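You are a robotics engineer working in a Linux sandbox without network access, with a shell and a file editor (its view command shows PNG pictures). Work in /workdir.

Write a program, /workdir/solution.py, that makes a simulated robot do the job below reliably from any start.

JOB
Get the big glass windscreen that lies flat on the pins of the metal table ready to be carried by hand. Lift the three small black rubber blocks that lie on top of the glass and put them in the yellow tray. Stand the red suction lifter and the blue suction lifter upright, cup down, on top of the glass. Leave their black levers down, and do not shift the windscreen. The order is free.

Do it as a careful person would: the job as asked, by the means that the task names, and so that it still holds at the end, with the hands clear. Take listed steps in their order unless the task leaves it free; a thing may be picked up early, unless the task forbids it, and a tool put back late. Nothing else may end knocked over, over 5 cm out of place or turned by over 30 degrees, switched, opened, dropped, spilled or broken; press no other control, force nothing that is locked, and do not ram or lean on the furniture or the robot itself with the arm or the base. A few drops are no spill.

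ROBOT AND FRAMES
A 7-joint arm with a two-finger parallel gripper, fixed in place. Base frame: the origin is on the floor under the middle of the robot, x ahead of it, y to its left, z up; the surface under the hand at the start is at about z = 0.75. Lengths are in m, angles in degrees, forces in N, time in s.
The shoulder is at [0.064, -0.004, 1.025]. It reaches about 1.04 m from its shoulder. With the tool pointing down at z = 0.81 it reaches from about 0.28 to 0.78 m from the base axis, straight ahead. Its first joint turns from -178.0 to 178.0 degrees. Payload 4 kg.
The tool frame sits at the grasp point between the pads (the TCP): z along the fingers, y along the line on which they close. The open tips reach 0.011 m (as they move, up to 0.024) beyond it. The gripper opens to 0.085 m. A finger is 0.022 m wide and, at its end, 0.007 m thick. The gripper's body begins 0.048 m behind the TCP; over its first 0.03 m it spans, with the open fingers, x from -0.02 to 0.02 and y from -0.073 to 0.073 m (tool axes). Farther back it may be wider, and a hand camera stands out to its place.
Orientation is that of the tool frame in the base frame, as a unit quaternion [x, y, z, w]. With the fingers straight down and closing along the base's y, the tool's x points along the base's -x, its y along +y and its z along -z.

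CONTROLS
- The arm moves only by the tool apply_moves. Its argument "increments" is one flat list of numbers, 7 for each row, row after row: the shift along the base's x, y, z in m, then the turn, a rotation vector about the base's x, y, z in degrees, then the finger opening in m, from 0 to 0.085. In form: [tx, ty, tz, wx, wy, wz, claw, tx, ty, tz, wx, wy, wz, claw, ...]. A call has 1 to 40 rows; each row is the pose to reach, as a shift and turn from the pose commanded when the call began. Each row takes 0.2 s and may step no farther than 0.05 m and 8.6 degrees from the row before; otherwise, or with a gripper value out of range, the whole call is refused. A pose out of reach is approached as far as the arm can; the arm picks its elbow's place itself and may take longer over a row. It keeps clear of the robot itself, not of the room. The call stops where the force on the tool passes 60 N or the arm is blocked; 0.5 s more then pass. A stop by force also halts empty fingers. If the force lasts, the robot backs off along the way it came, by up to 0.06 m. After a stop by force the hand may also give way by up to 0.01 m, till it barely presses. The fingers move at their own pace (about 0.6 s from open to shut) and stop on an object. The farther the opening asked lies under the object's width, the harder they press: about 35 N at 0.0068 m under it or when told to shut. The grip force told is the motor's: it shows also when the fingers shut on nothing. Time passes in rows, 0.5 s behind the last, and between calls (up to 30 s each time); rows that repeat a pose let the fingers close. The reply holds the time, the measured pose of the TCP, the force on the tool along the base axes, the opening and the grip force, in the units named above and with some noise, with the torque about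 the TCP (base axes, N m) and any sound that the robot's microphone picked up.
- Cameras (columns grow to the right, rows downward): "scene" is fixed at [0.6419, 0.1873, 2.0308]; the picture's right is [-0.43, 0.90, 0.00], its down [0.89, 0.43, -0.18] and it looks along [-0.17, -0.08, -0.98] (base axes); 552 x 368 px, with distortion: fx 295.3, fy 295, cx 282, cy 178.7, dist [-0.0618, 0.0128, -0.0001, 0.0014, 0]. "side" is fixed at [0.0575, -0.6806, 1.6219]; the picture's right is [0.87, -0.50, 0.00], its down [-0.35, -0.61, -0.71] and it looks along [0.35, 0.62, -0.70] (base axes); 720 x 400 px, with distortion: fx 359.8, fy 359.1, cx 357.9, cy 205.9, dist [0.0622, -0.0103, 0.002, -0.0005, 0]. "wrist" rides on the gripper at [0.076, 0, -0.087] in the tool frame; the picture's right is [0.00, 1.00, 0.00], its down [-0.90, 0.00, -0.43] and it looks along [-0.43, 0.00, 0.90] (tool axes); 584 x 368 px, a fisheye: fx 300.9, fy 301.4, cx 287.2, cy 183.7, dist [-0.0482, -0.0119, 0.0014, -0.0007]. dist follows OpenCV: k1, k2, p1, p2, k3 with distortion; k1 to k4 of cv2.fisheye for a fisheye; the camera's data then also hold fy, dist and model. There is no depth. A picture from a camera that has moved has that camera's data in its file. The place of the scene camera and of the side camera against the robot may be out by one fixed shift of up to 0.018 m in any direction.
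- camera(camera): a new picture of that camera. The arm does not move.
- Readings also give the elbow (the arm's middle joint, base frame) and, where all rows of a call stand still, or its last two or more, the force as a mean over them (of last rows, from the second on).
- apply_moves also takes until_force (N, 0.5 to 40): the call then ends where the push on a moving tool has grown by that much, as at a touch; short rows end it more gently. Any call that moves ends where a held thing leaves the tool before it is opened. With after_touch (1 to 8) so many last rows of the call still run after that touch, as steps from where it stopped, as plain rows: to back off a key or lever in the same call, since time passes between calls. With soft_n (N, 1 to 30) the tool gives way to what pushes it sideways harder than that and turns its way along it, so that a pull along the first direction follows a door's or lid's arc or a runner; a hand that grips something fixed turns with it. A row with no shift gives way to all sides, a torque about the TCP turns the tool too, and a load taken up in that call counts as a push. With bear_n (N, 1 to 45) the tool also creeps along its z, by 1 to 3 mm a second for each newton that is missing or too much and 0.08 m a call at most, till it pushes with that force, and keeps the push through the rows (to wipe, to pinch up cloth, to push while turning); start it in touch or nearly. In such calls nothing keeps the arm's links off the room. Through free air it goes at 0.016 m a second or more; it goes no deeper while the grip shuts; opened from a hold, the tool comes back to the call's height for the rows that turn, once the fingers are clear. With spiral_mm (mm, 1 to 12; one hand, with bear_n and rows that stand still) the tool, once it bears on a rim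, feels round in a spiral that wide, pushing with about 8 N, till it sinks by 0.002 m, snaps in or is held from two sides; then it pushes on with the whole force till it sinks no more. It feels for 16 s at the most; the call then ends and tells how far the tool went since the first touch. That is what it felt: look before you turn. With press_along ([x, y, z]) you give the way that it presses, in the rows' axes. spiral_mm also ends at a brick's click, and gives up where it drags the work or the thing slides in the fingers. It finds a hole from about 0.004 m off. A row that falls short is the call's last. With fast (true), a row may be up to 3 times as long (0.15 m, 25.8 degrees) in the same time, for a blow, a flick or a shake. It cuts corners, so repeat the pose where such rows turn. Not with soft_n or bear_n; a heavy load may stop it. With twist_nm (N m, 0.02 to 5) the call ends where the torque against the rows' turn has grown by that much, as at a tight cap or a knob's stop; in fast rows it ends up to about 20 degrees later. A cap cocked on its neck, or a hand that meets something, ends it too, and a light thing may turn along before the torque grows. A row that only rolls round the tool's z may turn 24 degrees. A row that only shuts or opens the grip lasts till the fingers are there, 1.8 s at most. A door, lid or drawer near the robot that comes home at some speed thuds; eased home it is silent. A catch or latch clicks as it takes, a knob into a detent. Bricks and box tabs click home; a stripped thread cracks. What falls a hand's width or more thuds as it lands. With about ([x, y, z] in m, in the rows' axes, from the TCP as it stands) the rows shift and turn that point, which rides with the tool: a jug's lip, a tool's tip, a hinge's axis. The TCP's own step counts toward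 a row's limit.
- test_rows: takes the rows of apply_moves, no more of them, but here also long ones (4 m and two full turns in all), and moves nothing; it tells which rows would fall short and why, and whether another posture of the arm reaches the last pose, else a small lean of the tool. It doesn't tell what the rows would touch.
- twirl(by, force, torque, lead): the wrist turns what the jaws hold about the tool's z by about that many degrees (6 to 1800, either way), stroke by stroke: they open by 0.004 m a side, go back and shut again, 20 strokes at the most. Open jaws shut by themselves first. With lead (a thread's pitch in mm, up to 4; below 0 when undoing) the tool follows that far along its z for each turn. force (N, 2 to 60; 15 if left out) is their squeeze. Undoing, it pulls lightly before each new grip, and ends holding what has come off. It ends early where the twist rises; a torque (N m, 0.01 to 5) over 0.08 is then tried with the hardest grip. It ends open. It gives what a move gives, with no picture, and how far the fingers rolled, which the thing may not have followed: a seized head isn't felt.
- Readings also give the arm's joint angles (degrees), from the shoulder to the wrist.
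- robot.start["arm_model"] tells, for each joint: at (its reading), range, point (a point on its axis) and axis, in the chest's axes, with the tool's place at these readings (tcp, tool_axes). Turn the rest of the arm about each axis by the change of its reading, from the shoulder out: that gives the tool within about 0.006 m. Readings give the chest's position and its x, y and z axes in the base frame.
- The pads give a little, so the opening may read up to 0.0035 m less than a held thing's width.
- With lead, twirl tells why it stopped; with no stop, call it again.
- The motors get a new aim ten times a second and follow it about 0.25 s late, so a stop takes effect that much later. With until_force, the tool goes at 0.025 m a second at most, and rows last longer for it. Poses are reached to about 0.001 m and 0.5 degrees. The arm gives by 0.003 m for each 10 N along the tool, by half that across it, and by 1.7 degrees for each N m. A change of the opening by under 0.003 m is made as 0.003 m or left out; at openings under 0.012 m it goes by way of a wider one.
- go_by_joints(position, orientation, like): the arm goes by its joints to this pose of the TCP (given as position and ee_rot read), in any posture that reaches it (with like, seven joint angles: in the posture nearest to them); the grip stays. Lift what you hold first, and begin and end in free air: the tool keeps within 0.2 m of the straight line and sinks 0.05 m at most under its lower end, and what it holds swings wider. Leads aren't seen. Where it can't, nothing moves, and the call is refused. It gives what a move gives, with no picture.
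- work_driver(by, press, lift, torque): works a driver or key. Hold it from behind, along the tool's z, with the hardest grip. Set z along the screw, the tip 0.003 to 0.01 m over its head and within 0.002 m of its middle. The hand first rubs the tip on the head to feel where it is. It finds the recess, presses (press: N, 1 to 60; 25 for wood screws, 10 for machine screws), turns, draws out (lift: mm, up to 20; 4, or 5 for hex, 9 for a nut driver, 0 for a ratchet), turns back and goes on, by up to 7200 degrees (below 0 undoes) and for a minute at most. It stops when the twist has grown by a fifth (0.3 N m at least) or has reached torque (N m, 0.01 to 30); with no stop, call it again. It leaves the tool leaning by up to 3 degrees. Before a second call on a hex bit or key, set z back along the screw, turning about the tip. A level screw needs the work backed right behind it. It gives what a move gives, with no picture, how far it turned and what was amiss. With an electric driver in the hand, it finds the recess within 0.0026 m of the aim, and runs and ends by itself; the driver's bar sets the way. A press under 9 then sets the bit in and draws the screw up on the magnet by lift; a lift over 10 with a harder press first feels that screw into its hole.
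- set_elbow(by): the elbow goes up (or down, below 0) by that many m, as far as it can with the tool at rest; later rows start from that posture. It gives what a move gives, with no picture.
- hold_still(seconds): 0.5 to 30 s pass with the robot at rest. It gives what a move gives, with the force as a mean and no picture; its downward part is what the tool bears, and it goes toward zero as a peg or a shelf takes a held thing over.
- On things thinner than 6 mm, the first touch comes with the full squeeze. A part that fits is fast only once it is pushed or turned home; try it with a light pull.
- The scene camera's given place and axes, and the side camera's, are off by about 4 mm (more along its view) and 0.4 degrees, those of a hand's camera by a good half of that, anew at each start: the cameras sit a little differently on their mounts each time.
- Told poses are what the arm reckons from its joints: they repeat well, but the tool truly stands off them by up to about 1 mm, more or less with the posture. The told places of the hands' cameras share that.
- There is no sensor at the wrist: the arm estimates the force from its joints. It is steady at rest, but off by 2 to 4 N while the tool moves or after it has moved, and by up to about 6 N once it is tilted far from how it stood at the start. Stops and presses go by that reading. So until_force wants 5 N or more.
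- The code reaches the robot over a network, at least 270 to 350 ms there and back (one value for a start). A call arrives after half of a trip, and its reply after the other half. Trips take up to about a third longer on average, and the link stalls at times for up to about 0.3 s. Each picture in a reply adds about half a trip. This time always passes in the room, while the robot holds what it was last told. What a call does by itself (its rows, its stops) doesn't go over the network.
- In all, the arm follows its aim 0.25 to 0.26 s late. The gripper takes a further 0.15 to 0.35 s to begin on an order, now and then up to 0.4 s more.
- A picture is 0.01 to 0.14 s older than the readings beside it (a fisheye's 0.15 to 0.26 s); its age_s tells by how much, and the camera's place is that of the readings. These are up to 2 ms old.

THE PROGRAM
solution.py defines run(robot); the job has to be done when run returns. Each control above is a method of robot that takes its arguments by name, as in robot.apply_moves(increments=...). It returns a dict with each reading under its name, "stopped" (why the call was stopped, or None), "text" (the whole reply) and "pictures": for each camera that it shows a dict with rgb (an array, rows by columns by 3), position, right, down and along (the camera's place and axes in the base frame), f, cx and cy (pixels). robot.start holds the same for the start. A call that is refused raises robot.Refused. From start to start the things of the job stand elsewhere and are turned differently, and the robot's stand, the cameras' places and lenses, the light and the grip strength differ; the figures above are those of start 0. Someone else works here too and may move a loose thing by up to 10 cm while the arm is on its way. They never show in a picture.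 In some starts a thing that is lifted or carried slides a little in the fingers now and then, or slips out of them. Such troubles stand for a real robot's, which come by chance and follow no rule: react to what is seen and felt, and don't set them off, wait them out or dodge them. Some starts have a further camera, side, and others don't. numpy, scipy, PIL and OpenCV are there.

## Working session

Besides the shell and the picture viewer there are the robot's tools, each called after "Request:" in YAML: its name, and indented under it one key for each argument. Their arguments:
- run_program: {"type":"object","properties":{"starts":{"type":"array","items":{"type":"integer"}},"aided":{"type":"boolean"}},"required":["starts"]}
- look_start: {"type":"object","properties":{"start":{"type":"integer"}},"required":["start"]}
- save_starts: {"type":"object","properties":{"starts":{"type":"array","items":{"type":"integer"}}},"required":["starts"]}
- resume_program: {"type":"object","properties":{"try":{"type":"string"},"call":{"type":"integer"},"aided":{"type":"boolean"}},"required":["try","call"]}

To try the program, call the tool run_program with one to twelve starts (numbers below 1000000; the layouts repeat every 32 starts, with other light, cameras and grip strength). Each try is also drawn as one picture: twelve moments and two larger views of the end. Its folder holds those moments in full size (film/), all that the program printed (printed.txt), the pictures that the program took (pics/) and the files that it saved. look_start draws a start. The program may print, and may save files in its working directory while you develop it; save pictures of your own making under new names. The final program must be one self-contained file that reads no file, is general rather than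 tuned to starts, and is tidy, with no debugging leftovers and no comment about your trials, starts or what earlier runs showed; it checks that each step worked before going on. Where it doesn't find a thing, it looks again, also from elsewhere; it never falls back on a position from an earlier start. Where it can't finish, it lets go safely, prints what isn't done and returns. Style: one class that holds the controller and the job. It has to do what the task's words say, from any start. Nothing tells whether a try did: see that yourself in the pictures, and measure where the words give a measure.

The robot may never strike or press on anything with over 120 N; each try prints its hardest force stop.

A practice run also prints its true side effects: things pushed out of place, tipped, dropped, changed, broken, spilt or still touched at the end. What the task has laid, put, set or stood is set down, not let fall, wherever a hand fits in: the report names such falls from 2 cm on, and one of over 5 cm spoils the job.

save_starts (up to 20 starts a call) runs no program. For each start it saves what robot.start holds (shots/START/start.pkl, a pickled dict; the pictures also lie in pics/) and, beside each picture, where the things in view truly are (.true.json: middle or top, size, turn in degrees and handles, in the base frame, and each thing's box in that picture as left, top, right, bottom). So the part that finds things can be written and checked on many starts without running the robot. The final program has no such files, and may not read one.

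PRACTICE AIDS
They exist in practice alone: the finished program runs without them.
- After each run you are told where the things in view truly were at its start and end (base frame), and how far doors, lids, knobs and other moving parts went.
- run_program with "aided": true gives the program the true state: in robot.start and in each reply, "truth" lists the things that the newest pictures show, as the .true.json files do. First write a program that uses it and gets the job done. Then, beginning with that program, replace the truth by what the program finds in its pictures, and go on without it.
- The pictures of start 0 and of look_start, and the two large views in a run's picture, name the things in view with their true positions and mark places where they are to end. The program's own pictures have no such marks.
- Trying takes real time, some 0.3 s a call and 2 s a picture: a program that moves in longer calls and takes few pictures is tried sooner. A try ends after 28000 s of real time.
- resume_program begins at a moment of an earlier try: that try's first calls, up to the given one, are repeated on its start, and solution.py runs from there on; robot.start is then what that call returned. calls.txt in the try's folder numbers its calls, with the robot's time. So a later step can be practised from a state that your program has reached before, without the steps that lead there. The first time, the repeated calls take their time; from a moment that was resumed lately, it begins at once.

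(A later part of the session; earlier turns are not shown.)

View /tmp/g.png

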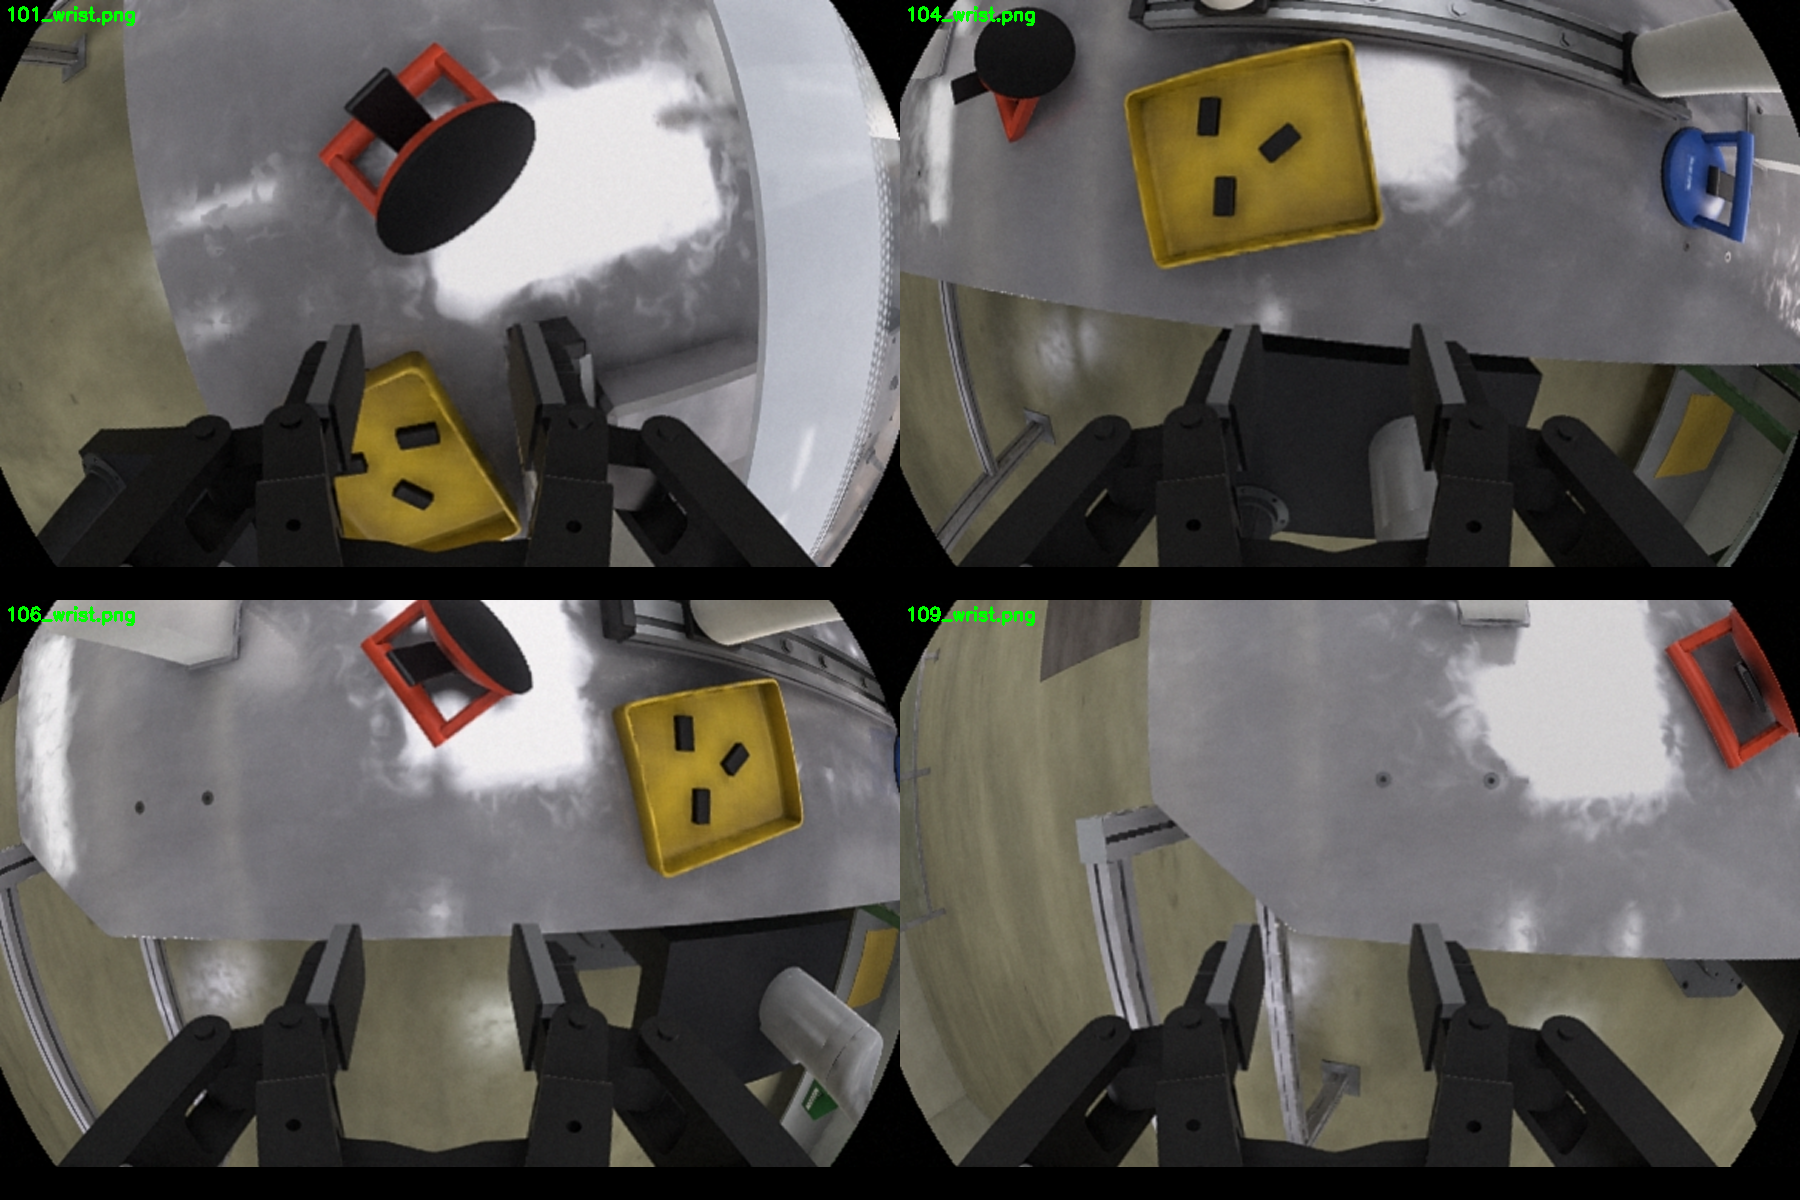

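```bash
cd /workdir; wc -l src.py; sed -n 1,330p src.py
```

```text
962 src.py
"""Move the rubber blocks from the windscreen into the tray and stand both suction lifters on the glass.

Poses are 4 x 4 matrices in the base frame; lengths are in m and angles in degrees.
"""
from itertools import product

import cv2
import numpy as np
from scipy.optimize import minimize
from scipy.spatial.transform import Rotation

# The workstation, in the windscreen's frame: origin on the floor under its middle, x away from the robot.
TABLE_Z = 0.75
TABLE_X, TABLE_Y = (-0.80, 0.45), (-1.05, 1.0)
GLASS_Z, GLASS_SAG = 0.977, 0.13            # its top lies at GLASS_Z - GLASS_SAG * y ** 2
GLASS_HALF, GLASS_BAND = (0.44, 0.757), 0.085
ROLLERS, ROLLER_RADIUS = ((-0.483, 0.104), (-0.483, -0.266)), 0.032
POSTS, POST_HALF = ((-0.484, 0.563), (-0.484, -0.525)), (0.031, 0.025)
RAIL, RAIL_HALF, RAIL_Z = (-0.483, -0.065), (0.03, 0.275), 0.805
STOPS_Z = 0.989                             # top of the rollers and the posts
CROSSINGS = (-0.42, -0.08, 0.28, 0.42)      # where a lifter passes between them

# The loose things; each has its origin under its middle.
BLOCK_COUNT, BLOCK_SIZE = 3, (0.035, 0.018, 0.012)
TRAY_HALF, TRAY_RIM, TRAY_FLOOR = (0.1, 0.08), 0.035, 0.004
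CUP_RADIUS, BAR_HEIGHT, BAR_RADIUS, BAR_HALF = 0.059, 0.086, 0.011, 0.057
LIFTERS = ("red", "blue")
HUES = {"red": 5.0, "blue": 222.0, "tray": 44.0}

# The robot.
COLUMN_RADIUS, REACH = 0.07, 0.88
ELBOW_ROLL = 65.0                               # beyond this the arm is brought back into its elbow-up posture
FINGERS_DOWN = np.diag([1.0, -1.0, -1.0, 1.0])
LENS = np.array([0.076, 0.0, -0.087])
SIGHT_PITCH, SIGHT_HALF = 12.0, (42.0, 16.0)    # the part of the hand camera's view that the fingers leave free
FULL_OPENING, TOUCH_N = 0.085, 7.0
LIFT, HOVER, FREE_Z = 0.03, 0.05, 1.2           # first lift, height of the last look at a place, height of free air
FREE_STEP, CARRY_STEP = 0.04, 0.028             # length of a row with an empty and with a loaded hand
TRIES, ROUNDS = 8, 3
UP = np.array([0.0, 0.0, 1.0])


class WindscreenJob:
    def __init__(self, robot):
        self.robot = robot
        self.setbacks = (RuntimeError, LookupError, robot.Refused)
        self.reading = robot.start
        self.grip = FULL_OPENING
        self.held = None                    # name of the thing in the fingers
        self.load = None                    # balls (x, y, z, radius) round it, in the tool frame
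        self.glass = None
        self.things = {}                    # last seen poses of the tray and the lifters
        self.blocks = {"glass": [], "table": [], "tray": []}
        self.lost_block = None              # where a block that slipped out of the fingers is likely to lie
        self.fallen = set()                 # lifters that slipped out, to be set down properly wherever they landed
        self.bias = np.zeros(2)             # the way the hand prefers to lean, so that a retry looks from elsewhere
        arm = robot.start["arm_model"]
        links = np.array([arm["point"][1], arm["point"][3], arm["point"][5], arm["tcp"]])
        self.links = np.linalg.norm(np.diff(links, axis=0), axis=1)
        self.shoulder = np.array(robot.start["chest position"]) + [*arm["point"][0][:2], links[0, 2]]

    # ------------------------------------------------------------------ geometry

    @staticmethod
    def frame(position=(0.0, 0.0, 0.0), yaw=0.0, tilt=(0.0, 0.0)):
        """A pose that is turned by yaw about the vertical and then tilted about its own x and y."""
        pose = np.eye(4)
        turn = Rotation.from_rotvec([0.0, 0.0, yaw], degrees=True)
        pose[:3, :3] = (turn * Rotation.from_rotvec([*tilt, 0.0], degrees=True)).as_matrix()
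        pose[:3, 3] = position
        return pose

    @staticmethod
    def shifted(pose, shift):
        pose = pose.copy()
        pose[..., :3, 3] += shift
        return pose

    def backed(self, pose, distance):
        """A tool pose drawn back along its fingers."""
        return self.shifted(pose, -distance * pose[..., :3, 2])

    @staticmethod
    def outward(pose, points):
        """Points given in a pose's frame, in the base frame."""
        return np.asarray(points) @ pose[:3, :3].T + pose[:3, 3]

    @staticmethod
    def inward(pose, points):
        """Points given in the base frame, in a pose's frame."""
        return (np.asarray(points) - pose[:3, 3]) @ pose[:3, :3]

    @staticmethod
    def gap(a, b):
        """Distance and angle between two poses."""
        cosine = (np.trace(a[:3, :3].T @ b[:3, :3]) - 1) / 2
        return np.linalg.norm(a[:3, 3] - b[:3, 3]), np.degrees(np.arccos(np.clip(cosine, -1, 1)))

    @staticmethod
    def corners(xs, ys, zs):
        return np.array(list(product(xs, ys, zs)), float)

    @staticmethod
    def ring(radius, z, count=24):
        angle = np.linspace(0, 2 * np.pi, count, endpoint=False)
        return np.c_[radius * np.cos(angle), radius * np.sin(angle), np.full(count, z)]

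    def on_glass(self, x, y, yaw=0.0):
        """The pose of a thing that rests on the curved glass at (x, y) of the windscreen's frame."""
        slope = -np.degrees(np.arctan(2 * GLASS_SAG * y))
        return self.glass @ self.frame((x, y, GLASS_Z - GLASS_SAG * y * y), 0.0, (slope, 0.0)) @ self.frame(yaw=yaw)

    def resting(self, surface, x, y, yaw=0.0):
        """The pose of a thing that rests on a surface at (x, y) of the base frame."""
        if surface == "glass":
            return self.on_glass(*self.inward(self.glass, (x, y, 0.0))[:2], yaw)
        return self.frame((x, y, TABLE_Z + (TRAY_FLOOR if surface == "tray" else 0.0)), yaw)

    def covers(self, surface, point):
        """Whether a surface extends to the point, as seen from above."""
        if surface == "tray":
            return "tray" in self.things and all(abs(self.inward(self.things["tray"], point)[:2]) < TRAY_HALF)
        x, y, _ = self.inward(self.glass, point)
        if surface == "glass":
            return abs(x) < GLASS_HALF[0] and abs(y) < GLASS_HALF[1]
        return TABLE_X[0] < x < TABLE_X[1] and TABLE_Y[0] < y < TABLE_Y[1]

    def lies_open(self, point):
        """Whether a point of the table is clear of the rail, the tray and the glass above."""
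        off_rail = any(abs(self.inward(self.glass, point)[:2] - RAIL) > np.add(RAIL_HALF, 0.015))
        return off_rail and not self.covers("tray", point) and not self.covers("glass", point)

    # ------------------------------------------------------------------ shapes, as lists of (convex part, shade)

    def lifter_shape(self):
        cup = np.r_[self.ring(0.058, 0.006), self.ring(0.056, 0.012), self.ring(0.04, 0.024), self.ring(0.02, 0.029)]
        lever = self.corners((-0.0135, 0.0135), (-0.078, 0.008), (0.035, 0.042))
        post = np.r_[self.corners((0.036, 0.053), (-0.011, 0.011), (0.015,)),
                     self.corners((0.044, 0.056), (-0.009, 0.009), (BAR_HEIGHT,))]
        bar = np.r_[self.ring(BAR_RADIUS, -BAR_HALF, 12), self.ring(BAR_RADIUS, BAR_HALF, 12)][:, ::-1]
        return [(cup, 255), (lever, 0), (post, 255), (post * (-1, 1, 1), 255), (bar + BAR_HEIGHT * UP, 255)]

    def tray_shape(self):
        edge = np.linspace(-0.93, 0.93, 9)
        rim = np.r_[self.corners(edge, (-1, 1), (1,)), self.corners((-1, 1), edge, (1,))] * (*TRAY_HALF, TRAY_RIM)
        return [(np.r_[rim, rim * (0.97, 0.97, 0.0)], 255)]

    def block_shape(self, size):
        return [(self.corners((-0.5, 0.5), (-0.5, 0.5), (0, 1)) * size, 255)]

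    @staticmethod
    def tip_reach(opening):
        """How far the fingertips stand out beyond the TCP."""
        return 0.024 - 0.013 * (opening / FULL_OPENING) ** 2

    def hand_shape(self, opening):
        half, tip = opening / 2, self.tip_reach(opening)
        pad = np.r_[self.corners((-0.013, 0.013), (half - 0.002, half + 0.01), (tip + 0.002,)),
                    self.corners((-0.015, 0.015), (half - 0.002, half + 0.02), (tip - 0.04,))]
        links = np.r_[self.corners((-0.02, 0.02), (half - 0.002, half + 0.036), (tip - 0.036,)),
                      self.corners((-0.024, 0.024), (0.0, 0.076), (-0.075,))]
        return [(part * (1, side, 1), 255) for part in (pad, links) for side in (-1, 1)]

    # ------------------------------------------------------------------ pictures

    @staticmethod
    def project(pic, points):
        """Pixels of base-frame points; far outside the picture where the lens doesn't show them."""
        x, y, z = np.moveaxis((points - pic["position"]) @ np.array([pic["right"], pic["down"], pic["along"]]).T, -1, 0)
        k = np.asarray(pic.get("dist", np.zeros(5)))
        across = np.hypot(x, y) + 1e-9
        angle = np.minimum(np.arctan2(across, z), 1.15)
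        if pic.get("model") == "fisheye":
            scale = angle * np.polyval([*k[3::-1], 1.0], angle ** 2) / across
            u, v = x * scale, y * scale
        else:
            x, y = x * np.tan(angle) / across, y * np.tan(angle) / across
            r2 = x * x + y * y
            scale = np.polyval([k[4], k[1], k[0], 1.0], r2)
            u = x * scale + 2 * k[2] * x * y + k[3] * (r2 + 2 * x * x)
            v = y * scale + 2 * k[3] * x * y + k[2] * (r2 + 2 * y * y)
        return np.stack([pic["f"] * u + pic["cx"], pic.get("fy", pic["f"]) * v + pic["cy"]], -1)

    def hit(self, pic, pixel, surface, height):
        """Where a pixel's ray passes at a height over a surface, or None if the surface isn't there."""
        lens = np.array([[pic["f"], 0, pic["cx"]], [0, pic.get("fy", pic["f"]), pic["cy"]], [0, 0, 1.0]])
        undistort = cv2.fisheye.undistortPoints if pic.get("model") == "fisheye" else cv2.undistortPoints
        u, v = undistort(np.array([[pixel]], float), lens, np.asarray(pic.get("dist", np.zeros(5)), float)).ravel()
        ray = u * pic["right"] + v * pic["down"] + pic["along"]
        point = self.glass[:3, 3]
        for _ in range(3):
            drop = self.resting(surface, *point[:2])[2, 3] + height - pic["position"][2]
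            if drop >= 0 or ray[2] > -0.2:
                return None
            point = pic["position"] + ray * drop / ray[2]
        return point if self.covers(surface, point) else None

    def draw(self, pic, shape, pose, box):
        """The shaded outline of a shape within box (left, top, width, height), from 0 to 1."""
        canvas = np.zeros((2 * box[3], 2 * box[2]), np.uint8)
        for part, shade in shape:
            pixels = (self.project(pic, self.outward(pose, part)) - box[:2]) * 2 + 0.5
            cv2.fillConvexPoly(canvas, cv2.convexHull(np.round(pixels * 16).astype(np.int32)), shade, cv2.LINE_8, 4)
        return cv2.resize(canvas, tuple(box[2:]), interpolation=cv2.INTER_AREA) / np.float32(255)

    def prepare(self, pic):
        """Adds the pixels' hue, saturation and value to a picture, and which of them the hand leaves open."""
        pic = dict(pic)
        for key in ("position", "right", "down", "along"):
            pic[key] = np.asarray(pic[key], float)
        pic["hsv"] = cv2.cvtColor(cv2.GaussianBlur(np.float32(pic["rgb"]), (0, 0), 0.6), cv2.COLOR_RGB2HSV)
        height, width = pic["hsv"].shape[:2]
        pic["open"] = np.ones((height, width), np.float32)
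        if np.linalg.norm(pic["position"] - self.pose[:3, 3]) < 0.15:
            hand = self.draw(pic, self.hand_shape(self.reading["opening"]), self.pose, np.array([0, 0, width, height]))
            rows, columns = np.indices((height, width))
            pic["open"][(hand > 0) | (np.hypot(columns - pic["cx"], rows - pic["cy"]) > 0.48 * width)] = 0
        return pic

    def picture(self, camera="wrist"):
        return self.prepare(self.robot.camera(camera=camera)["pictures"][camera])

    @staticmethod
    def overlap(drawn, seen, visible):
        """How well two masks agree where they are visible, from 0 to 1."""
        return 2 * np.sum(visible * drawn * seen) / (np.sum(visible * (drawn ** 2 + seen ** 2)) + 1e-6)

    def match(self, pic, seen, shape, rest, guesses):
        """Fits a shape's outline to the seen pixels. rest(x, y, yaw) gives its pose, guesses are such triples.

        Returns the pose, the overlap (0 to 1) and the share of the outline that is in view.
        """
        outline = np.concatenate([self.project(pic, self.outward(rest(*guess), part))
                                  for guess in guesses for part, _ in shape])
        low, high = outline.min(0), outline.max(0)
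        border = 0.15 * max(high - low) + 3
        box = np.r_[low - border, high - low + 2 * border].astype(int)
        crop = np.float32([[1, 0, -box[0]], [0, 1, -box[1]]])
        seen, visible = (cv2.warpAffine(image, crop, tuple(box[2:])) for image in (seen, pic["open"]))

        def misfit(place):
            return 1 - self.overlap(self.draw(pic, shape, rest(*place), box), seen, visible)

        stride = 0.08 * np.ptp(shape[0][0], axis=0).max()
        best = min((minimize(misfit, guess, method="Nelder-Mead", options={
            "initial_simplex": np.vstack([guess, guess + np.diag([stride, stride, 10.0])]),
            "xatol": 0.2, "fatol": 1e-4, "maxfev": 140}) for guess in sorted(np.array(guesses), key=misfit)[:2]),
            key=lambda result: result.fun)
        drawn = self.draw(pic, shape, rest(*best.x), box)
        return rest(*best.x), 1 - best.fun, np.sum(drawn * visible) / (np.sum(drawn) + 1e-6)

    # ------------------------------------------------------------------ finding things

    def glass_marks(self, gap):
        """Pairs of points, the first one brighter, across the edges of the glass's rim, the rollers and the posts."""
        pairs = []
        for y in np.linspace(-0.66, 0.66, 34):
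            z = GLASS_Z - GLASS_SAG * y * y
            pairs.append(((-GLASS_HALF[0], y, z), (-1, 0, 0)))
            pairs.append(((GLASS_BAND - GLASS_HALF[0], y, z), (1, 0, 0)))
        for centre, way in product(ROLLERS, self.ring(1.0, 0.0, 20)):
            pairs.append((np.r_[centre, STOPS_Z] + ROLLER_RADIUS * way, way))
        for centre, side, along in product(POSTS, (-1, 1), np.linspace(-0.7, 0.7, 3)):
            pairs.append(((centre[0] + 0.013 * along, centre[1] + side * POST_HALF[1], STOPS_Z), (0, side, 0)))
            pairs.append(((centre[0] + 0.013 * side, centre[1] + along * POST_HALF[1], STOPS_Z), (side, 0, 0)))
        for x, side in product(np.linspace(-0.38, -0.1, 8), (-1, 1)):
            y = GLASS_HALF[1] - 0.065 * (x + GLASS_HALF[0])
            pairs.append(((x, side * y, GLASS_Z - GLASS_SAG * y * y), (0, side, 0)))
        edges, ways = np.array(pairs, float).transpose(1, 0, 2)
        return np.stack([edges - gap * ways, edges + gap * ways])

    def glass_scores(self, pics, places, gap):
        """How well the windscreen's edges show in the pictures for each (x, y, yaw): 1 at best."""
        marks = self.glass_marks(gap)
        spots = (marks[..., 0] + 1j * marks[..., 1]) * np.exp(1j * np.radians(places[:, 2, None, None]))
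        spots += (places[:, 0] + 1j * places[:, 1])[:, None, None]
        points = np.stack([spots.real, spots.imag, np.broadcast_to(marks[..., 2], spots.shape)], -1)
        total, count = 0.0, 0.0
        for pic in pics:
            pale = np.where(pic["open"] > 0, pic["hsv"][..., 2] * (1 - pic["hsv"][..., 1]), np.nan)
            pixels = np.float32(self.project(pic, points)).reshape(len(places), -1, 2)
            values = cv2.remap(pale, pixels, None, cv2.INTER_LINEAR, borderValue=np.nan).reshape(spots.shape)
            contrast = np.tanh((values[:, 0] - values[:, 1]) / 25)
            total, count = total + np.nansum(contrast, 1), count + np.isfinite(contrast).sum(1)
        return total / (count + 30)

    def find_glass(self, pics):
        """The windscreen's pose from hand camera pictures, or None."""
        best = np.array([1.0, 0.0, 0.0])
        for spans, steps, gap in (((0.24, 0.39, 6), (0.015, 0.015, 3), 0.012),
                                  ((0.02, 0.032, 3), (0.004, 0.004, 0.75), 0.006),
                                  ((0.005, 0.005, 0.6), (0.001, 0.001, 0.2), 0.003)):
            places = best + self.corners(*(np.arange(-s, s + d / 2, d) for s, d in zip(spans, steps)))
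            scores = np.concatenate([self.glass_scores(pics, part, gap) for part in np.array_split(places, 8)])
            best = places[scores.argmax()]
        return self.frame((*best[:2], 0.0), best[2]) if scores.max() > 0.4 else None

    @staticmethod
    def blobs(mask, least):
        """(mask, middle pixel) of each patch of at least so many pixels, the largest first."""
        _, labels, stats, middles = cv2.connectedComponentsWithStats(np.uint8(mask))
        order = 1 + np.argsort(-stats[1:, cv2.CC_STAT_AREA])
        return [(labels == i, middles[i]) for i in order if stats[i, cv2.CC_STAT_AREA] >= least]

    @staticmethod
    def coloured(pic, name):
        """How much each pixel has the colour of the tray or a lifter, from 0 to 1."""
        hue, saturation, value = np.moveaxis(pic["hsv"], -1, 0)
        fits = (abs((hue - HUES[name] + 180) % 360 - 180) < 20) & (value > 35)
        return np.float32(fits * np.clip((saturation - (0.5 if name == "tray" else 0.35)) / 0.2, 0, 1))

    def find(self, pic, name):
        """The pose of the tray or a lifter in a picture, or None; what is found is remembered."""
        seen = self.coloured(pic, name) * pic["open"]
        if name == "tray":
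            shape, surfaces, yaws = self.tray_shape(), ("table",), range(0, 180, 20)
        else:
            shape, surfaces, yaws = self.lifter_shape(), ("table", "glass"), range(0, 360, 20)
        fits = []
        patches = self.blobs(cv2.dilate(seen, np.ones((5, 5))) > 0.5, 150)[:4]
        for (_, middle), surface in product(patches, surfaces):
            point = self.hit(pic, middle, surface, 0.03)
            if point is not None:
                fits.append(self.match(pic, seen, shape, lambda *place: self.resting(surface, *place),
                                       [(*point[:2], yaw) for yaw in yaws]))
        fits = [fit for fit in fits if fit[1] > 0.88 and fit[2] > 0.75]
        if not fits:
            return None
        self.things[name] = max(fits, key=lambda fit: fit[1])[0]
        return self.things[name]
```

```bash
cd /workdir; sed -n 330,680p src.py
```

```text
        return self.things[name]

    def find_blocks(self, pic, surface):
        """The poses of the blocks that lie on a surface, with x along their longer side; they are remembered."""
        value = pic["hsv"][..., 2]
        distance = pic["position"][2] - (GLASS_Z if surface == "glass" else TABLE_Z)
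        span, line = (int(size * pic["f"] / max(distance, 0.1)) | 1 for size in (0.045, 0.004))
        ground = cv2.morphologyEx(value, cv2.MORPH_CLOSE, np.ones((span, span)))
        tray = cv2.erode(self.coloured(pic, "tray"), np.ones((3, 3)))
        dark = np.clip((0.75 - value / (ground + 1)) / 0.3, 0, 1) * pic["open"] * (1 - tray)
        solid = cv2.morphologyEx(dark, cv2.MORPH_OPEN, cv2.getStructuringElement(cv2.MORPH_ELLIPSE, (line, line)))
        lifters = cv2.dilate(sum(self.coloured(pic, name) for name in LIFTERS), np.ones((5, 5))) > 0.9
        length, width, height = BLOCK_SIZE
        sizes = BLOCK_SIZE, (length, height, width), (width, height, length)    # flat, on its side, on its end
        self.blocks[surface] = []
        for patch, _ in self.blobs(solid > 0.5, 12):
            level = np.percentile(value[patch], 25)
            if level > 95 or lifters[patch].mean() > 0.1:
                continue
            whole = np.float32(dark * cv2.dilate(np.uint8(patch), np.ones((3, 3))))
            core, darkest = (np.float32(np.minimum(whole, np.clip((level + margin - value) / (margin / 2), 0, 1)))
                             for margin in (85, 35))
            point = self.hit(pic, np.argwhere(core > 0.5).mean(0)[::-1], surface, height / 2)
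            if point is None or np.linalg.norm(point - self.shoulder) > REACH:
                continue
            area = core.sum() * (np.linalg.norm(point - pic["position"]) / pic["f"]) ** 2
            if not 0.25 < area / (length * width) < 2.2 or (surface == "table" and not self.lies_open(point)):
                continue
            fits = []
            for seen, size in product((whole, core, darkest), sizes):
                fits.append(self.match(pic, seen, self.block_shape(size), lambda *place: self.resting(surface, *place),
                                       [(*point[:2], yaw) for yaw in range(0, 180, 20)]))
                if fits[-1][1] > 0.95:
                    break
            pose, overlap, in_view = max(fits, key=lambda fit: fit[1])
            if overlap > 0.9 and in_view > 0.8:
                self.blocks[surface].append(pose)
        return self.blocks[surface]

    def look(self):
        """Takes a picture and updates the places of the tray and the lifters; returns it and what it shows."""
        pic = self.picture()
        return pic, [name for name in ("tray", *LIFTERS) if name != self.held and self.find(pic, name) is not None]

    # ------------------------------------------------------------------ reach and clearance

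    def joints(self, poses):
        """The arm's joint angles for tool poses, with the elbow up."""
        upper, fore, hand = self.links
        side, fingers = poses[..., :3, 0], poses[..., :3, 2]
        x, y, z = np.moveaxis(poses[..., :3, 3] - hand * fingers - self.shoulder, -1, 0)
        swing = np.arctan2(y, x)
        bend = np.arccos(np.clip((x * x + y * y + z * z - upper ** 2 - fore ** 2) / (2 * upper * fore), -1, 1))
        lean = np.arctan2(np.hypot(x, y), z) - np.arctan2(fore * np.sin(bend), upper + fore * np.cos(bend))
        slant = np.sin(lean + bend)
        forearm = np.stack([slant * np.cos(swing), slant * np.sin(swing), np.cos(lean + bend)], -1)
        elbow_axis = np.stack([-np.sin(swing), np.cos(swing), 0 * swing], -1)
        wrist_axis = np.cross(forearm, fingers)

        def turn(start, end, axis):
            return np.arctan2(np.sum(np.cross(start, end) * axis, -1), np.sum(start * end, -1))

        return np.degrees(np.stack([swing, lean, 0 * swing, bend, turn(elbow_axis, wrist_axis, -forearm),
                                    np.arccos(np.clip(np.sum(forearm * fingers, -1), -1, 1)),
                                    turn(np.cross(fingers, wrist_axis), side, -fingers)], -1))

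    def ease(self, poses):
        """By how many degrees the tightest joint stays within its comfortable range; below 0 is out of reach."""
        angles = self.joints(poses)[..., 3:]
        return np.minimum(angles - (16, -130, 12, -168), (143, 130, 114, 168) - angles).min(-1)

    def obstacles(self, without=()):
        """Upright prisms (pose, half length, half width, rounding, bottom, top, sag) round all that is in the way."""
        def fixed(centre):
            return self.glass @ self.frame((*centre, 0.0))

        prisms = [(fixed(centre), 0.0, 0.0, ROLLER_RADIUS, 0.0, STOPS_Z + 0.01, 0.0) for centre in ROLLERS]
        prisms += [(fixed(centre), *POST_HALF, 0.0, 0.0, STOPS_Z, 0.0) for centre in POSTS]
        prisms.append((fixed(RAIL), *RAIL_HALF, 0.0, 0.0, RAIL_Z, 0.0))
        prisms.append((self.frame(self.shoulder), 0.0, 0.0, COLUMN_RADIUS, -1.0, COLUMN_RADIUS, 0.0))
        if "glass" not in without:
            prisms.append((self.glass, *GLASS_HALF, 0.0, GLASS_Z - 0.01, GLASS_Z, GLASS_SAG))
        for name, pose in self.things.items():
            if name in without or name == self.held:
                continue
            if name == "tray":
                for side, wall in product((-1, 1), np.eye(2)):
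                    middle = pose @ self.frame((*(side * wall * TRAY_HALF * 0.98), 0.0))
                    prisms.append((middle, *((1 - wall) * TRAY_HALF), 0.004, -1.0, TRAY_RIM, 0.0))
            else:
                prisms.append((pose, 0.0, 0.0, CUP_RADIUS, 0.0, 0.03, 0.0))
                prisms.append((pose, BAR_HALF, BAR_RADIUS, 0.0, 0.0, BAR_HEIGHT + BAR_RADIUS, 0.0))
                prisms.append((pose @ self.frame((0.0, -0.04, 0.0)), 0.014, 0.04, 0.0, 0.0, 0.045, 0.0))
        length, width, _ = BLOCK_SIZE
        prisms += [(pose, length / 2, width / 2, 0.0, 0.0, width, 0.0) for pose in sum(self.blocks.values(), [])]
        return prisms

    def clearance(self, poses, opening, prisms, load=None):
        """The least distance from the hand and its load to the prisms, for each tool pose."""
        half, tip = opening / 2, self.tip_reach(opening)
        balls = [(0.0, 0.0, z, 0.046) for z in np.arange(-0.095, -0.3, -0.035)]
        balls += [(0.0, 0.0, -0.31, 0.07), (*LENS, 0.022)]
        for side in (-1, 1):
            balls += [(0.0, side * (half + 0.003), tip - 0.011, 0.011), (0.0, side * (half + 0.01), -0.012, 0.016),
                      (0.0, side * (half + 0.018), -0.038, 0.02), (0.0, side * 0.05, -0.065, 0.026),
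                      (0.06, side * 0.025, -0.16, 0.035)]
        balls = np.array(balls) if load is None else np.vstack([balls, load])
        centres = np.einsum("...ij,bj->...bi", poses[..., :3, :3], balls[:, :3]) + poses[..., None, :3, 3]
        least = np.full(poses.shape[:-2], np.inf)
        for pose, half_x, half_y, rounding, bottom, top, sag in prisms:
            x, y, z = np.moveaxis(self.inward(pose, centres), -1, 0)
            beside = np.hypot(np.maximum(abs(x) - half_x, 0), np.maximum(abs(y) - half_y, 0)) - rounding
            beyond = abs(z + sag * y * y - (top + bottom) / 2) - (top - bottom) / 2
            distance = np.hypot(np.maximum(beside, 0), np.maximum(beyond, 0))
            least = np.minimum(least, (distance - balls[:, 3]).min(-1))
        return least

    def overhang(self, poses, prisms):
        """For how many of the tool poses a carried lifter hangs over an edge or a thing rather than a flat top."""
        points = poses[:, :3, 3]
        depth = self.inward(self.glass, points)[:, 0]
        uneven = depth < TABLE_X[0] + CUP_RADIUS
        for pose, half_x, half_y, rounding, *_ in prisms:
            beside = np.maximum(abs(self.inward(pose, points)[:, :2]) - (half_x, half_y), 0)
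            uneven |= np.linalg.norm(beside, axis=1) < rounding + CUP_RADIUS + 0.005
        return np.sum(uneven & (depth < 0.025 - GLASS_HALF[0]))

    # ------------------------------------------------------------------ paths

    def to_polar(self, pose):
        """(swing, radius, height, roll, tilt x, tilt y) of a tool pose about the shoulder's upright axis."""
        x, y, _ = pose[:3, 3] - self.shoulder
        turn = Rotation.from_matrix((pose @ FINGERS_DOWN)[:3, :3])
        yaw = 2 * np.degrees(np.arctan2(*turn.as_quat()[2:]))
        tilt = (Rotation.from_rotvec(-yaw * UP, degrees=True) * turn).as_rotvec(degrees=True)
        swing, last_joint = np.degrees(np.arctan2(y, x)), self.joints(pose)[6]
        roll = last_joint + (yaw - swing - last_joint + 180) % 360 - 180
        return np.array([swing, np.hypot(x, y), pose[2, 3], roll, *tilt[:2]])

    def from_polar(self, polar):
        swing, radius, height, roll, tilt_x, tilt_y = np.asarray(polar, float).T
        poses = np.tile(np.eye(4), (len(swing), 1, 1))
        turn = Rotation.from_rotvec(np.outer(swing + roll, UP), degrees=True)
        poses[:, :3, :3] = (turn * Rotation.from_rotvec(np.c_[tilt_x, tilt_y, 0 * roll], degrees=True)).as_matrix()
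        poses[:, :3, 3] = np.c_[self.shoulder[0] + radius * np.cos(np.radians(swing)),
                                self.shoulder[1] + radius * np.sin(np.radians(swing)), height]
        return poses @ FINGERS_DOWN

    def path(self, keys, step=0.035):
        """Tool poses, one for each row, that lead round the shoulder through polar key poses."""
        rows = []
        for start, end in zip(keys, keys[1:]):
            change = end - start
            length = np.linalg.norm([np.radians(change[0]) * max(start[1], end[1]), *change[1:3]])
            angle = np.linalg.norm([change[0] + change[3], *change[4:]])
            count = int(np.ceil(max(length / step, angle / 6.5, 1e-3)))
            rows.extend(start + np.outer(np.arange(1, count + 1) / count, change))
        return self.from_polar(rows)

    def crossings(self, up, goal):
        """Ways on from the polar keys of a climb to a polar goal that pass squarely over the glass's edge."""
        top, roll = up[-1], goal[3]
        for y, lead in product(CROSSINGS, (0.075, 0.13)):
            points = self.outward(self.glass, [(depth - GLASS_HALF[0], y, 0.0) for depth in (-lead, 0.03)])
            keys = [np.r_[np.degrees(np.arctan2(side, ahead)), np.hypot(ahead, side), top[2], roll, top[4:]]
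                    for ahead, side, _ in points - self.shoulder]
            yield [*up, *keys, goal]
            yield [*up, np.r_[top[:3], roll, top[4:]], *keys, goal]

    def route(self, start, goal, opening, load=None, without=()):
        """Polar key poses of a way that is within reach and clear of everything, or None.

        A lifter is carried over flat tops as far as it can be, where it would land on its cup.
        """
        ends = np.array([start, goal])
        prisms = self.obstacles(without)
        room, ease = self.clearance(ends, opening, prisms, load), min(self.ease(ends).min() - 1, 2)
        hang = 0.03 if load is None else max(0.03, (load[:, 3] - load[:, :3] @ start[2, :3]).max())

        def climb(pose, height, radius, aside):
            if pose[2, 3] > height - 0.01:
                top = self.to_polar(pose)
                return [self.to_polar(pose), np.r_[top[0], min(top[1], radius), top[2:]]]
            rise = height - pose[2, 3]
            away = -self.glass[:3, 0] * (aside if rise > 0.12 else 0.0)
            keys = [self.to_polar(self.shifted(pose, shift)) for shift in
                    (0 * UP, away + 0.25 * rise * UP, away + 0.6 * rise * UP, away + rise * UP)]
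            keys[-1][1] = min(keys[-1][1], radius)
            return keys

        onto_glass = self.held in LIFTERS and [self.covers("glass", end[:3, 3]) for end in ends] == [False, True]
        ways = [[self.to_polar(start), self.to_polar(goal)]]
        for extra, radius, aside in product((0.0, 0.05, 0.1), (1.0, 0.7, 0.6, 0.5, 0.4), (0.0, 0.03)):
            height = STOPS_Z + 0.04 + hang + extra
            up = climb(start, height, radius, aside)
            ways.append(up + climb(goal, height, radius, aside)[::-1])
            if onto_glass and not extra:
                ways.extend(self.crossings(up, self.to_polar(goal)))
        if onto_glass:
            paths = [self.path(keys, CARRY_STEP) for keys in ways]
            ways = [ways[i] for i in np.argsort([self.overhang(poses, prisms) + len(poses) / 12 for poses in paths])]
        best, best_spare = None, -1.0
        for keys in ways:
            poses = self.path(keys, 0.02)
            if self.ease(poses).min() < ease:
                continue
            from_ends = np.linalg.norm(poses[:, None, :3, 3] - ends[:, :3, 3], axis=-1)
            wanted = np.minimum((room + 0.2 * from_ends).min(1), 0.027)
            clear = self.clearance(poses, opening, prisms, load)
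            spare = (clear - wanted).min()
            if spare > -0.002:
                return keys
            if spare > best_spare and clear.min() > min(0.006, room.min() - 0.002):
                best, best_spare = keys, spare
        return best

    # ------------------------------------------------------------------ moving

    @property
    def pose(self):
        pose = np.eye(4)
        pose[:3, :3] = Rotation.from_quat(self.reading["ee_rot"]).as_matrix()
        pose[:3, 3] = self.reading["position"]
        return pose

    def send(self, poses, **options):
        """Drives through tool poses, one a row. Returns why the arm stopped early, or None."""
        poses = np.asarray(poses)
        for part in np.array_split(poses, -(-len(poses) // 25)):
            now = self.pose
            turns = Rotation.from_matrix(part[:, :3, :3] @ now[:3, :3].T).as_rotvec(degrees=True)
            rows = np.c_[part[:, :3, 3] - now[:3, 3], turns, np.full(len(part), self.grip)]
            self.reading = self.robot.apply_moves(increments=rows.ravel().tolist(), **options)
            if self.held and self.reading["opening"] < 0.007:
                self.lose()
            if self.reading["stopped"] or self.gap(self.pose, part[-1])[0] > 0.012:
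                return self.reading["stopped"] or "fell short"
        return None

    def lose(self):
        """Notes where a thing that left the fingers is likely to lie, and raises the setback."""
        name, self.held, self.load, self.grip = self.held, None, None, FULL_OPENING / 2
        point = self.pose[:3, 3]
        below = self.resting("glass" if self.covers("glass", point) else "table", *point[:2])
        if name in LIFTERS:
            self.things[name] = below
            self.fallen.add(name)
        else:
            self.lost_block = below
        raise RuntimeError(f"the {self.label(name)} slipped out of the fingers")

    def slide(self, goal, step=0.02, **options):
        """A short move straight to a tool pose. Returns why the arm stopped early, or None."""
        return self.send([*self.path([self.to_polar(self.pose), self.to_polar(goal)], step), goal], **options)

        self.grip = opening
        self.send([self.pose] * 3)

    def swing_to(self, goal):
        """Goes through free air by the joints, into the elbow-up posture."""
        self.reading = self.robot.go_by_joints(position=goal[:3, 3].tolist(), like=self.joints(goal).tolist(),
                                               orientation=Rotation.from_matrix(goal[:3, :3]).as_quat().tolist())

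    def travel(self, goal):
        """Takes the hand and its load to a tool pose by a clear way."""
        keys = self.route(self.pose, goal, max(self.grip, self.reading["opening"]), self.load)
        if keys is None:
            raise RuntimeError("no clear way was found")
        stop = self.send([*self.path(keys, CARRY_STEP if self.held else FREE_STEP), goal])
        distance, angle = self.gap(self.pose, goal)
        if stop or distance > 0.008 or angle > 4:
            raise RuntimeError(f"the arm didn't arrive ({stop})")

    def view(self, patch, half, distance):
        """Looks down on a rectangle (its pose and half sizes) from where the fingers hide the least of it."""
        if abs(self.reading["joint angles"][2]) > ELBOW_ROLL:
            self.withdraw()
        x, y, _ = patch[:3, 3] - self.shoulder
        swing = np.degrees(np.arctan2(y, x))
        poses = self.from_polar([(swing, 0.0, 0.0, roll, tilt_x, tilt_y) for roll, tilt_x, tilt_y in
                                 product(range(-150, 151, 15), (-20, -10, 0, 10, 20), (-30, -20, -10, 0, 10))])
        sights = poses @ self.frame(LENS, tilt=(0.0, -SIGHT_PITCH))
        shift = patch[:3, 3] - sights[:, :3, 3] - distance * sights[:, :3, 2]
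        poses, sights = self.shifted(poses, shift), self.shifted(sights, shift)
        outline = self.outward(patch, self.corners((-half[0], half[0]), (-half[1], half[1]), (0.0,)))
        x, y, z = np.moveaxis((outline - sights[:, None, :3, 3]) @ sights[:, :3, :3], -1, 0)
        angles = np.degrees(np.stack([np.arctan2(y, np.hypot(x, z)), np.arctan2(x, z)], -1))
        hidden = np.maximum(abs(angles) - SIGHT_HALF, 0).sum(-1).mean(-1)
        slant = np.degrees(np.arccos(-sights[:, 2, 2].clip(-1, 1)))
        merit = self.merit(poses, self.grip, self.obstacles(), self.load) - slant / 25 - hidden / 4 - self.effort(poses)
        for pose in poses[np.argsort(-merit)[:8]]:
            if self.ease(pose) > 0 and self.route(self.pose, pose, self.grip, self.load) is not None:
                self.travel(pose)
                return self.look()
        return self.look()

    def withdraw(self):
        """Takes the hand up into free air and the arm into its elbow-up posture."""
        rest = self.from_polar([(self.to_polar(self.pose)[0], 0.45, FREE_Z, 0.0, 0.0, -15.0)])[0]
        keys = self.route(self.pose, rest, self.grip, self.load)
        if keys is None or self.send(self.path(keys)):
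            self.slide(self.shifted(self.pose, (FREE_Z - self.pose[2, 3]) * UP), until_force=2 * TOUCH_N)
        if self.pose[2, 3] > FREE_Z - 0.04:
            self.swing_to(rest)

    def recover(self, setback):
        """Reports a setback, gets the hand clear and makes the next try come in from another side."""
        print(f"Setback: {setback}.")
        self.bias = self.frame(yaw=137.0)[:2, :2] @ self.bias if self.bias.any() else np.array([0.0, 1.5])
        self.withdraw()

    # ------------------------------------------------------------------ choosing grips and places

    def merit(self, poses, opening, prisms, load=None):
        """0 for tool poses with reach and room to spare, less where they are tight, far less where they fail."""
        ease, room = self.ease(poses), self.clearance(poses, opening, prisms, load)
        return np.minimum(ease / 15 - 1, 0) + 2 * np.minimum(room / 0.03 - 1, 0) - 100 * ((ease < 0) | (room < 0.002))

    def effort(self, poses):
        """A small cost for turning the hand, which keeps a choice from changing, and for leaning against the bias."""
        cosine = (np.einsum("...ij,ij->...", poses[..., :3, :3], self.pose[:3, :3]) - 1) / 2
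        angle = np.degrees(np.arccos(cosine.clip(-1, 1)))
        return angle / 600 + 0.15 * (angle > 6) - poses[..., :2, 2] @ self.bias

    def block_grips(self):
        """Tool poses in a block's frame, across its narrow side and just over the surface, and their costs."""
        grips, costs = [], []
        for yaw, lean in product((0, 180), range(-35, 36, 5)):
            height = 0.002 + 0.011 * np.sin(np.radians(abs(lean)))
            tips = self.frame((0.0, 0.0, height), yaw, (0.0, lean)) @ FINGERS_DOWN
            grips.append(self.backed(tips, self.tip_reach(BLOCK_SIZE[1]) - 0.001))
            costs.append((lean / 25) ** 2)
        return np.array(grips), np.array(costs)

    def lifter_grips(self):
        """Tool poses in a lifter's frame, across the middle of its bar, and their costs."""
        grips, costs = [], []
        leans = [(0, 0), *product((10, 20, 25, 30), range(0, 360, 15))]
        for (lean, way), side in product(leans, (-1, 1)):
            way, slant = np.radians(way), np.radians(lean)
            fingers = np.array([np.sin(slant) * np.cos(way), np.sin(slant) * np.sin(way), -np.cos(slant)])
            closing = side * np.cross(fingers, (1.0, 0.0, 0.0)) / np.hypot(*fingers[1:])
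            grip = self.frame(BAR_HEIGHT * UP)
            grip[:3, :3] = np.c_[np.cross(closing, fingers), closing, fingers]
            grips.append(self.backed(grip, -0.002))
            costs.append(0.5 * fingers[0] ** 2 + 2.5 * fingers[1] ** 2)
        return np.array(grips), np.array(costs)

    def tray_spots(self):
        """Poses for a block on the tray's floor, and their costs."""
```

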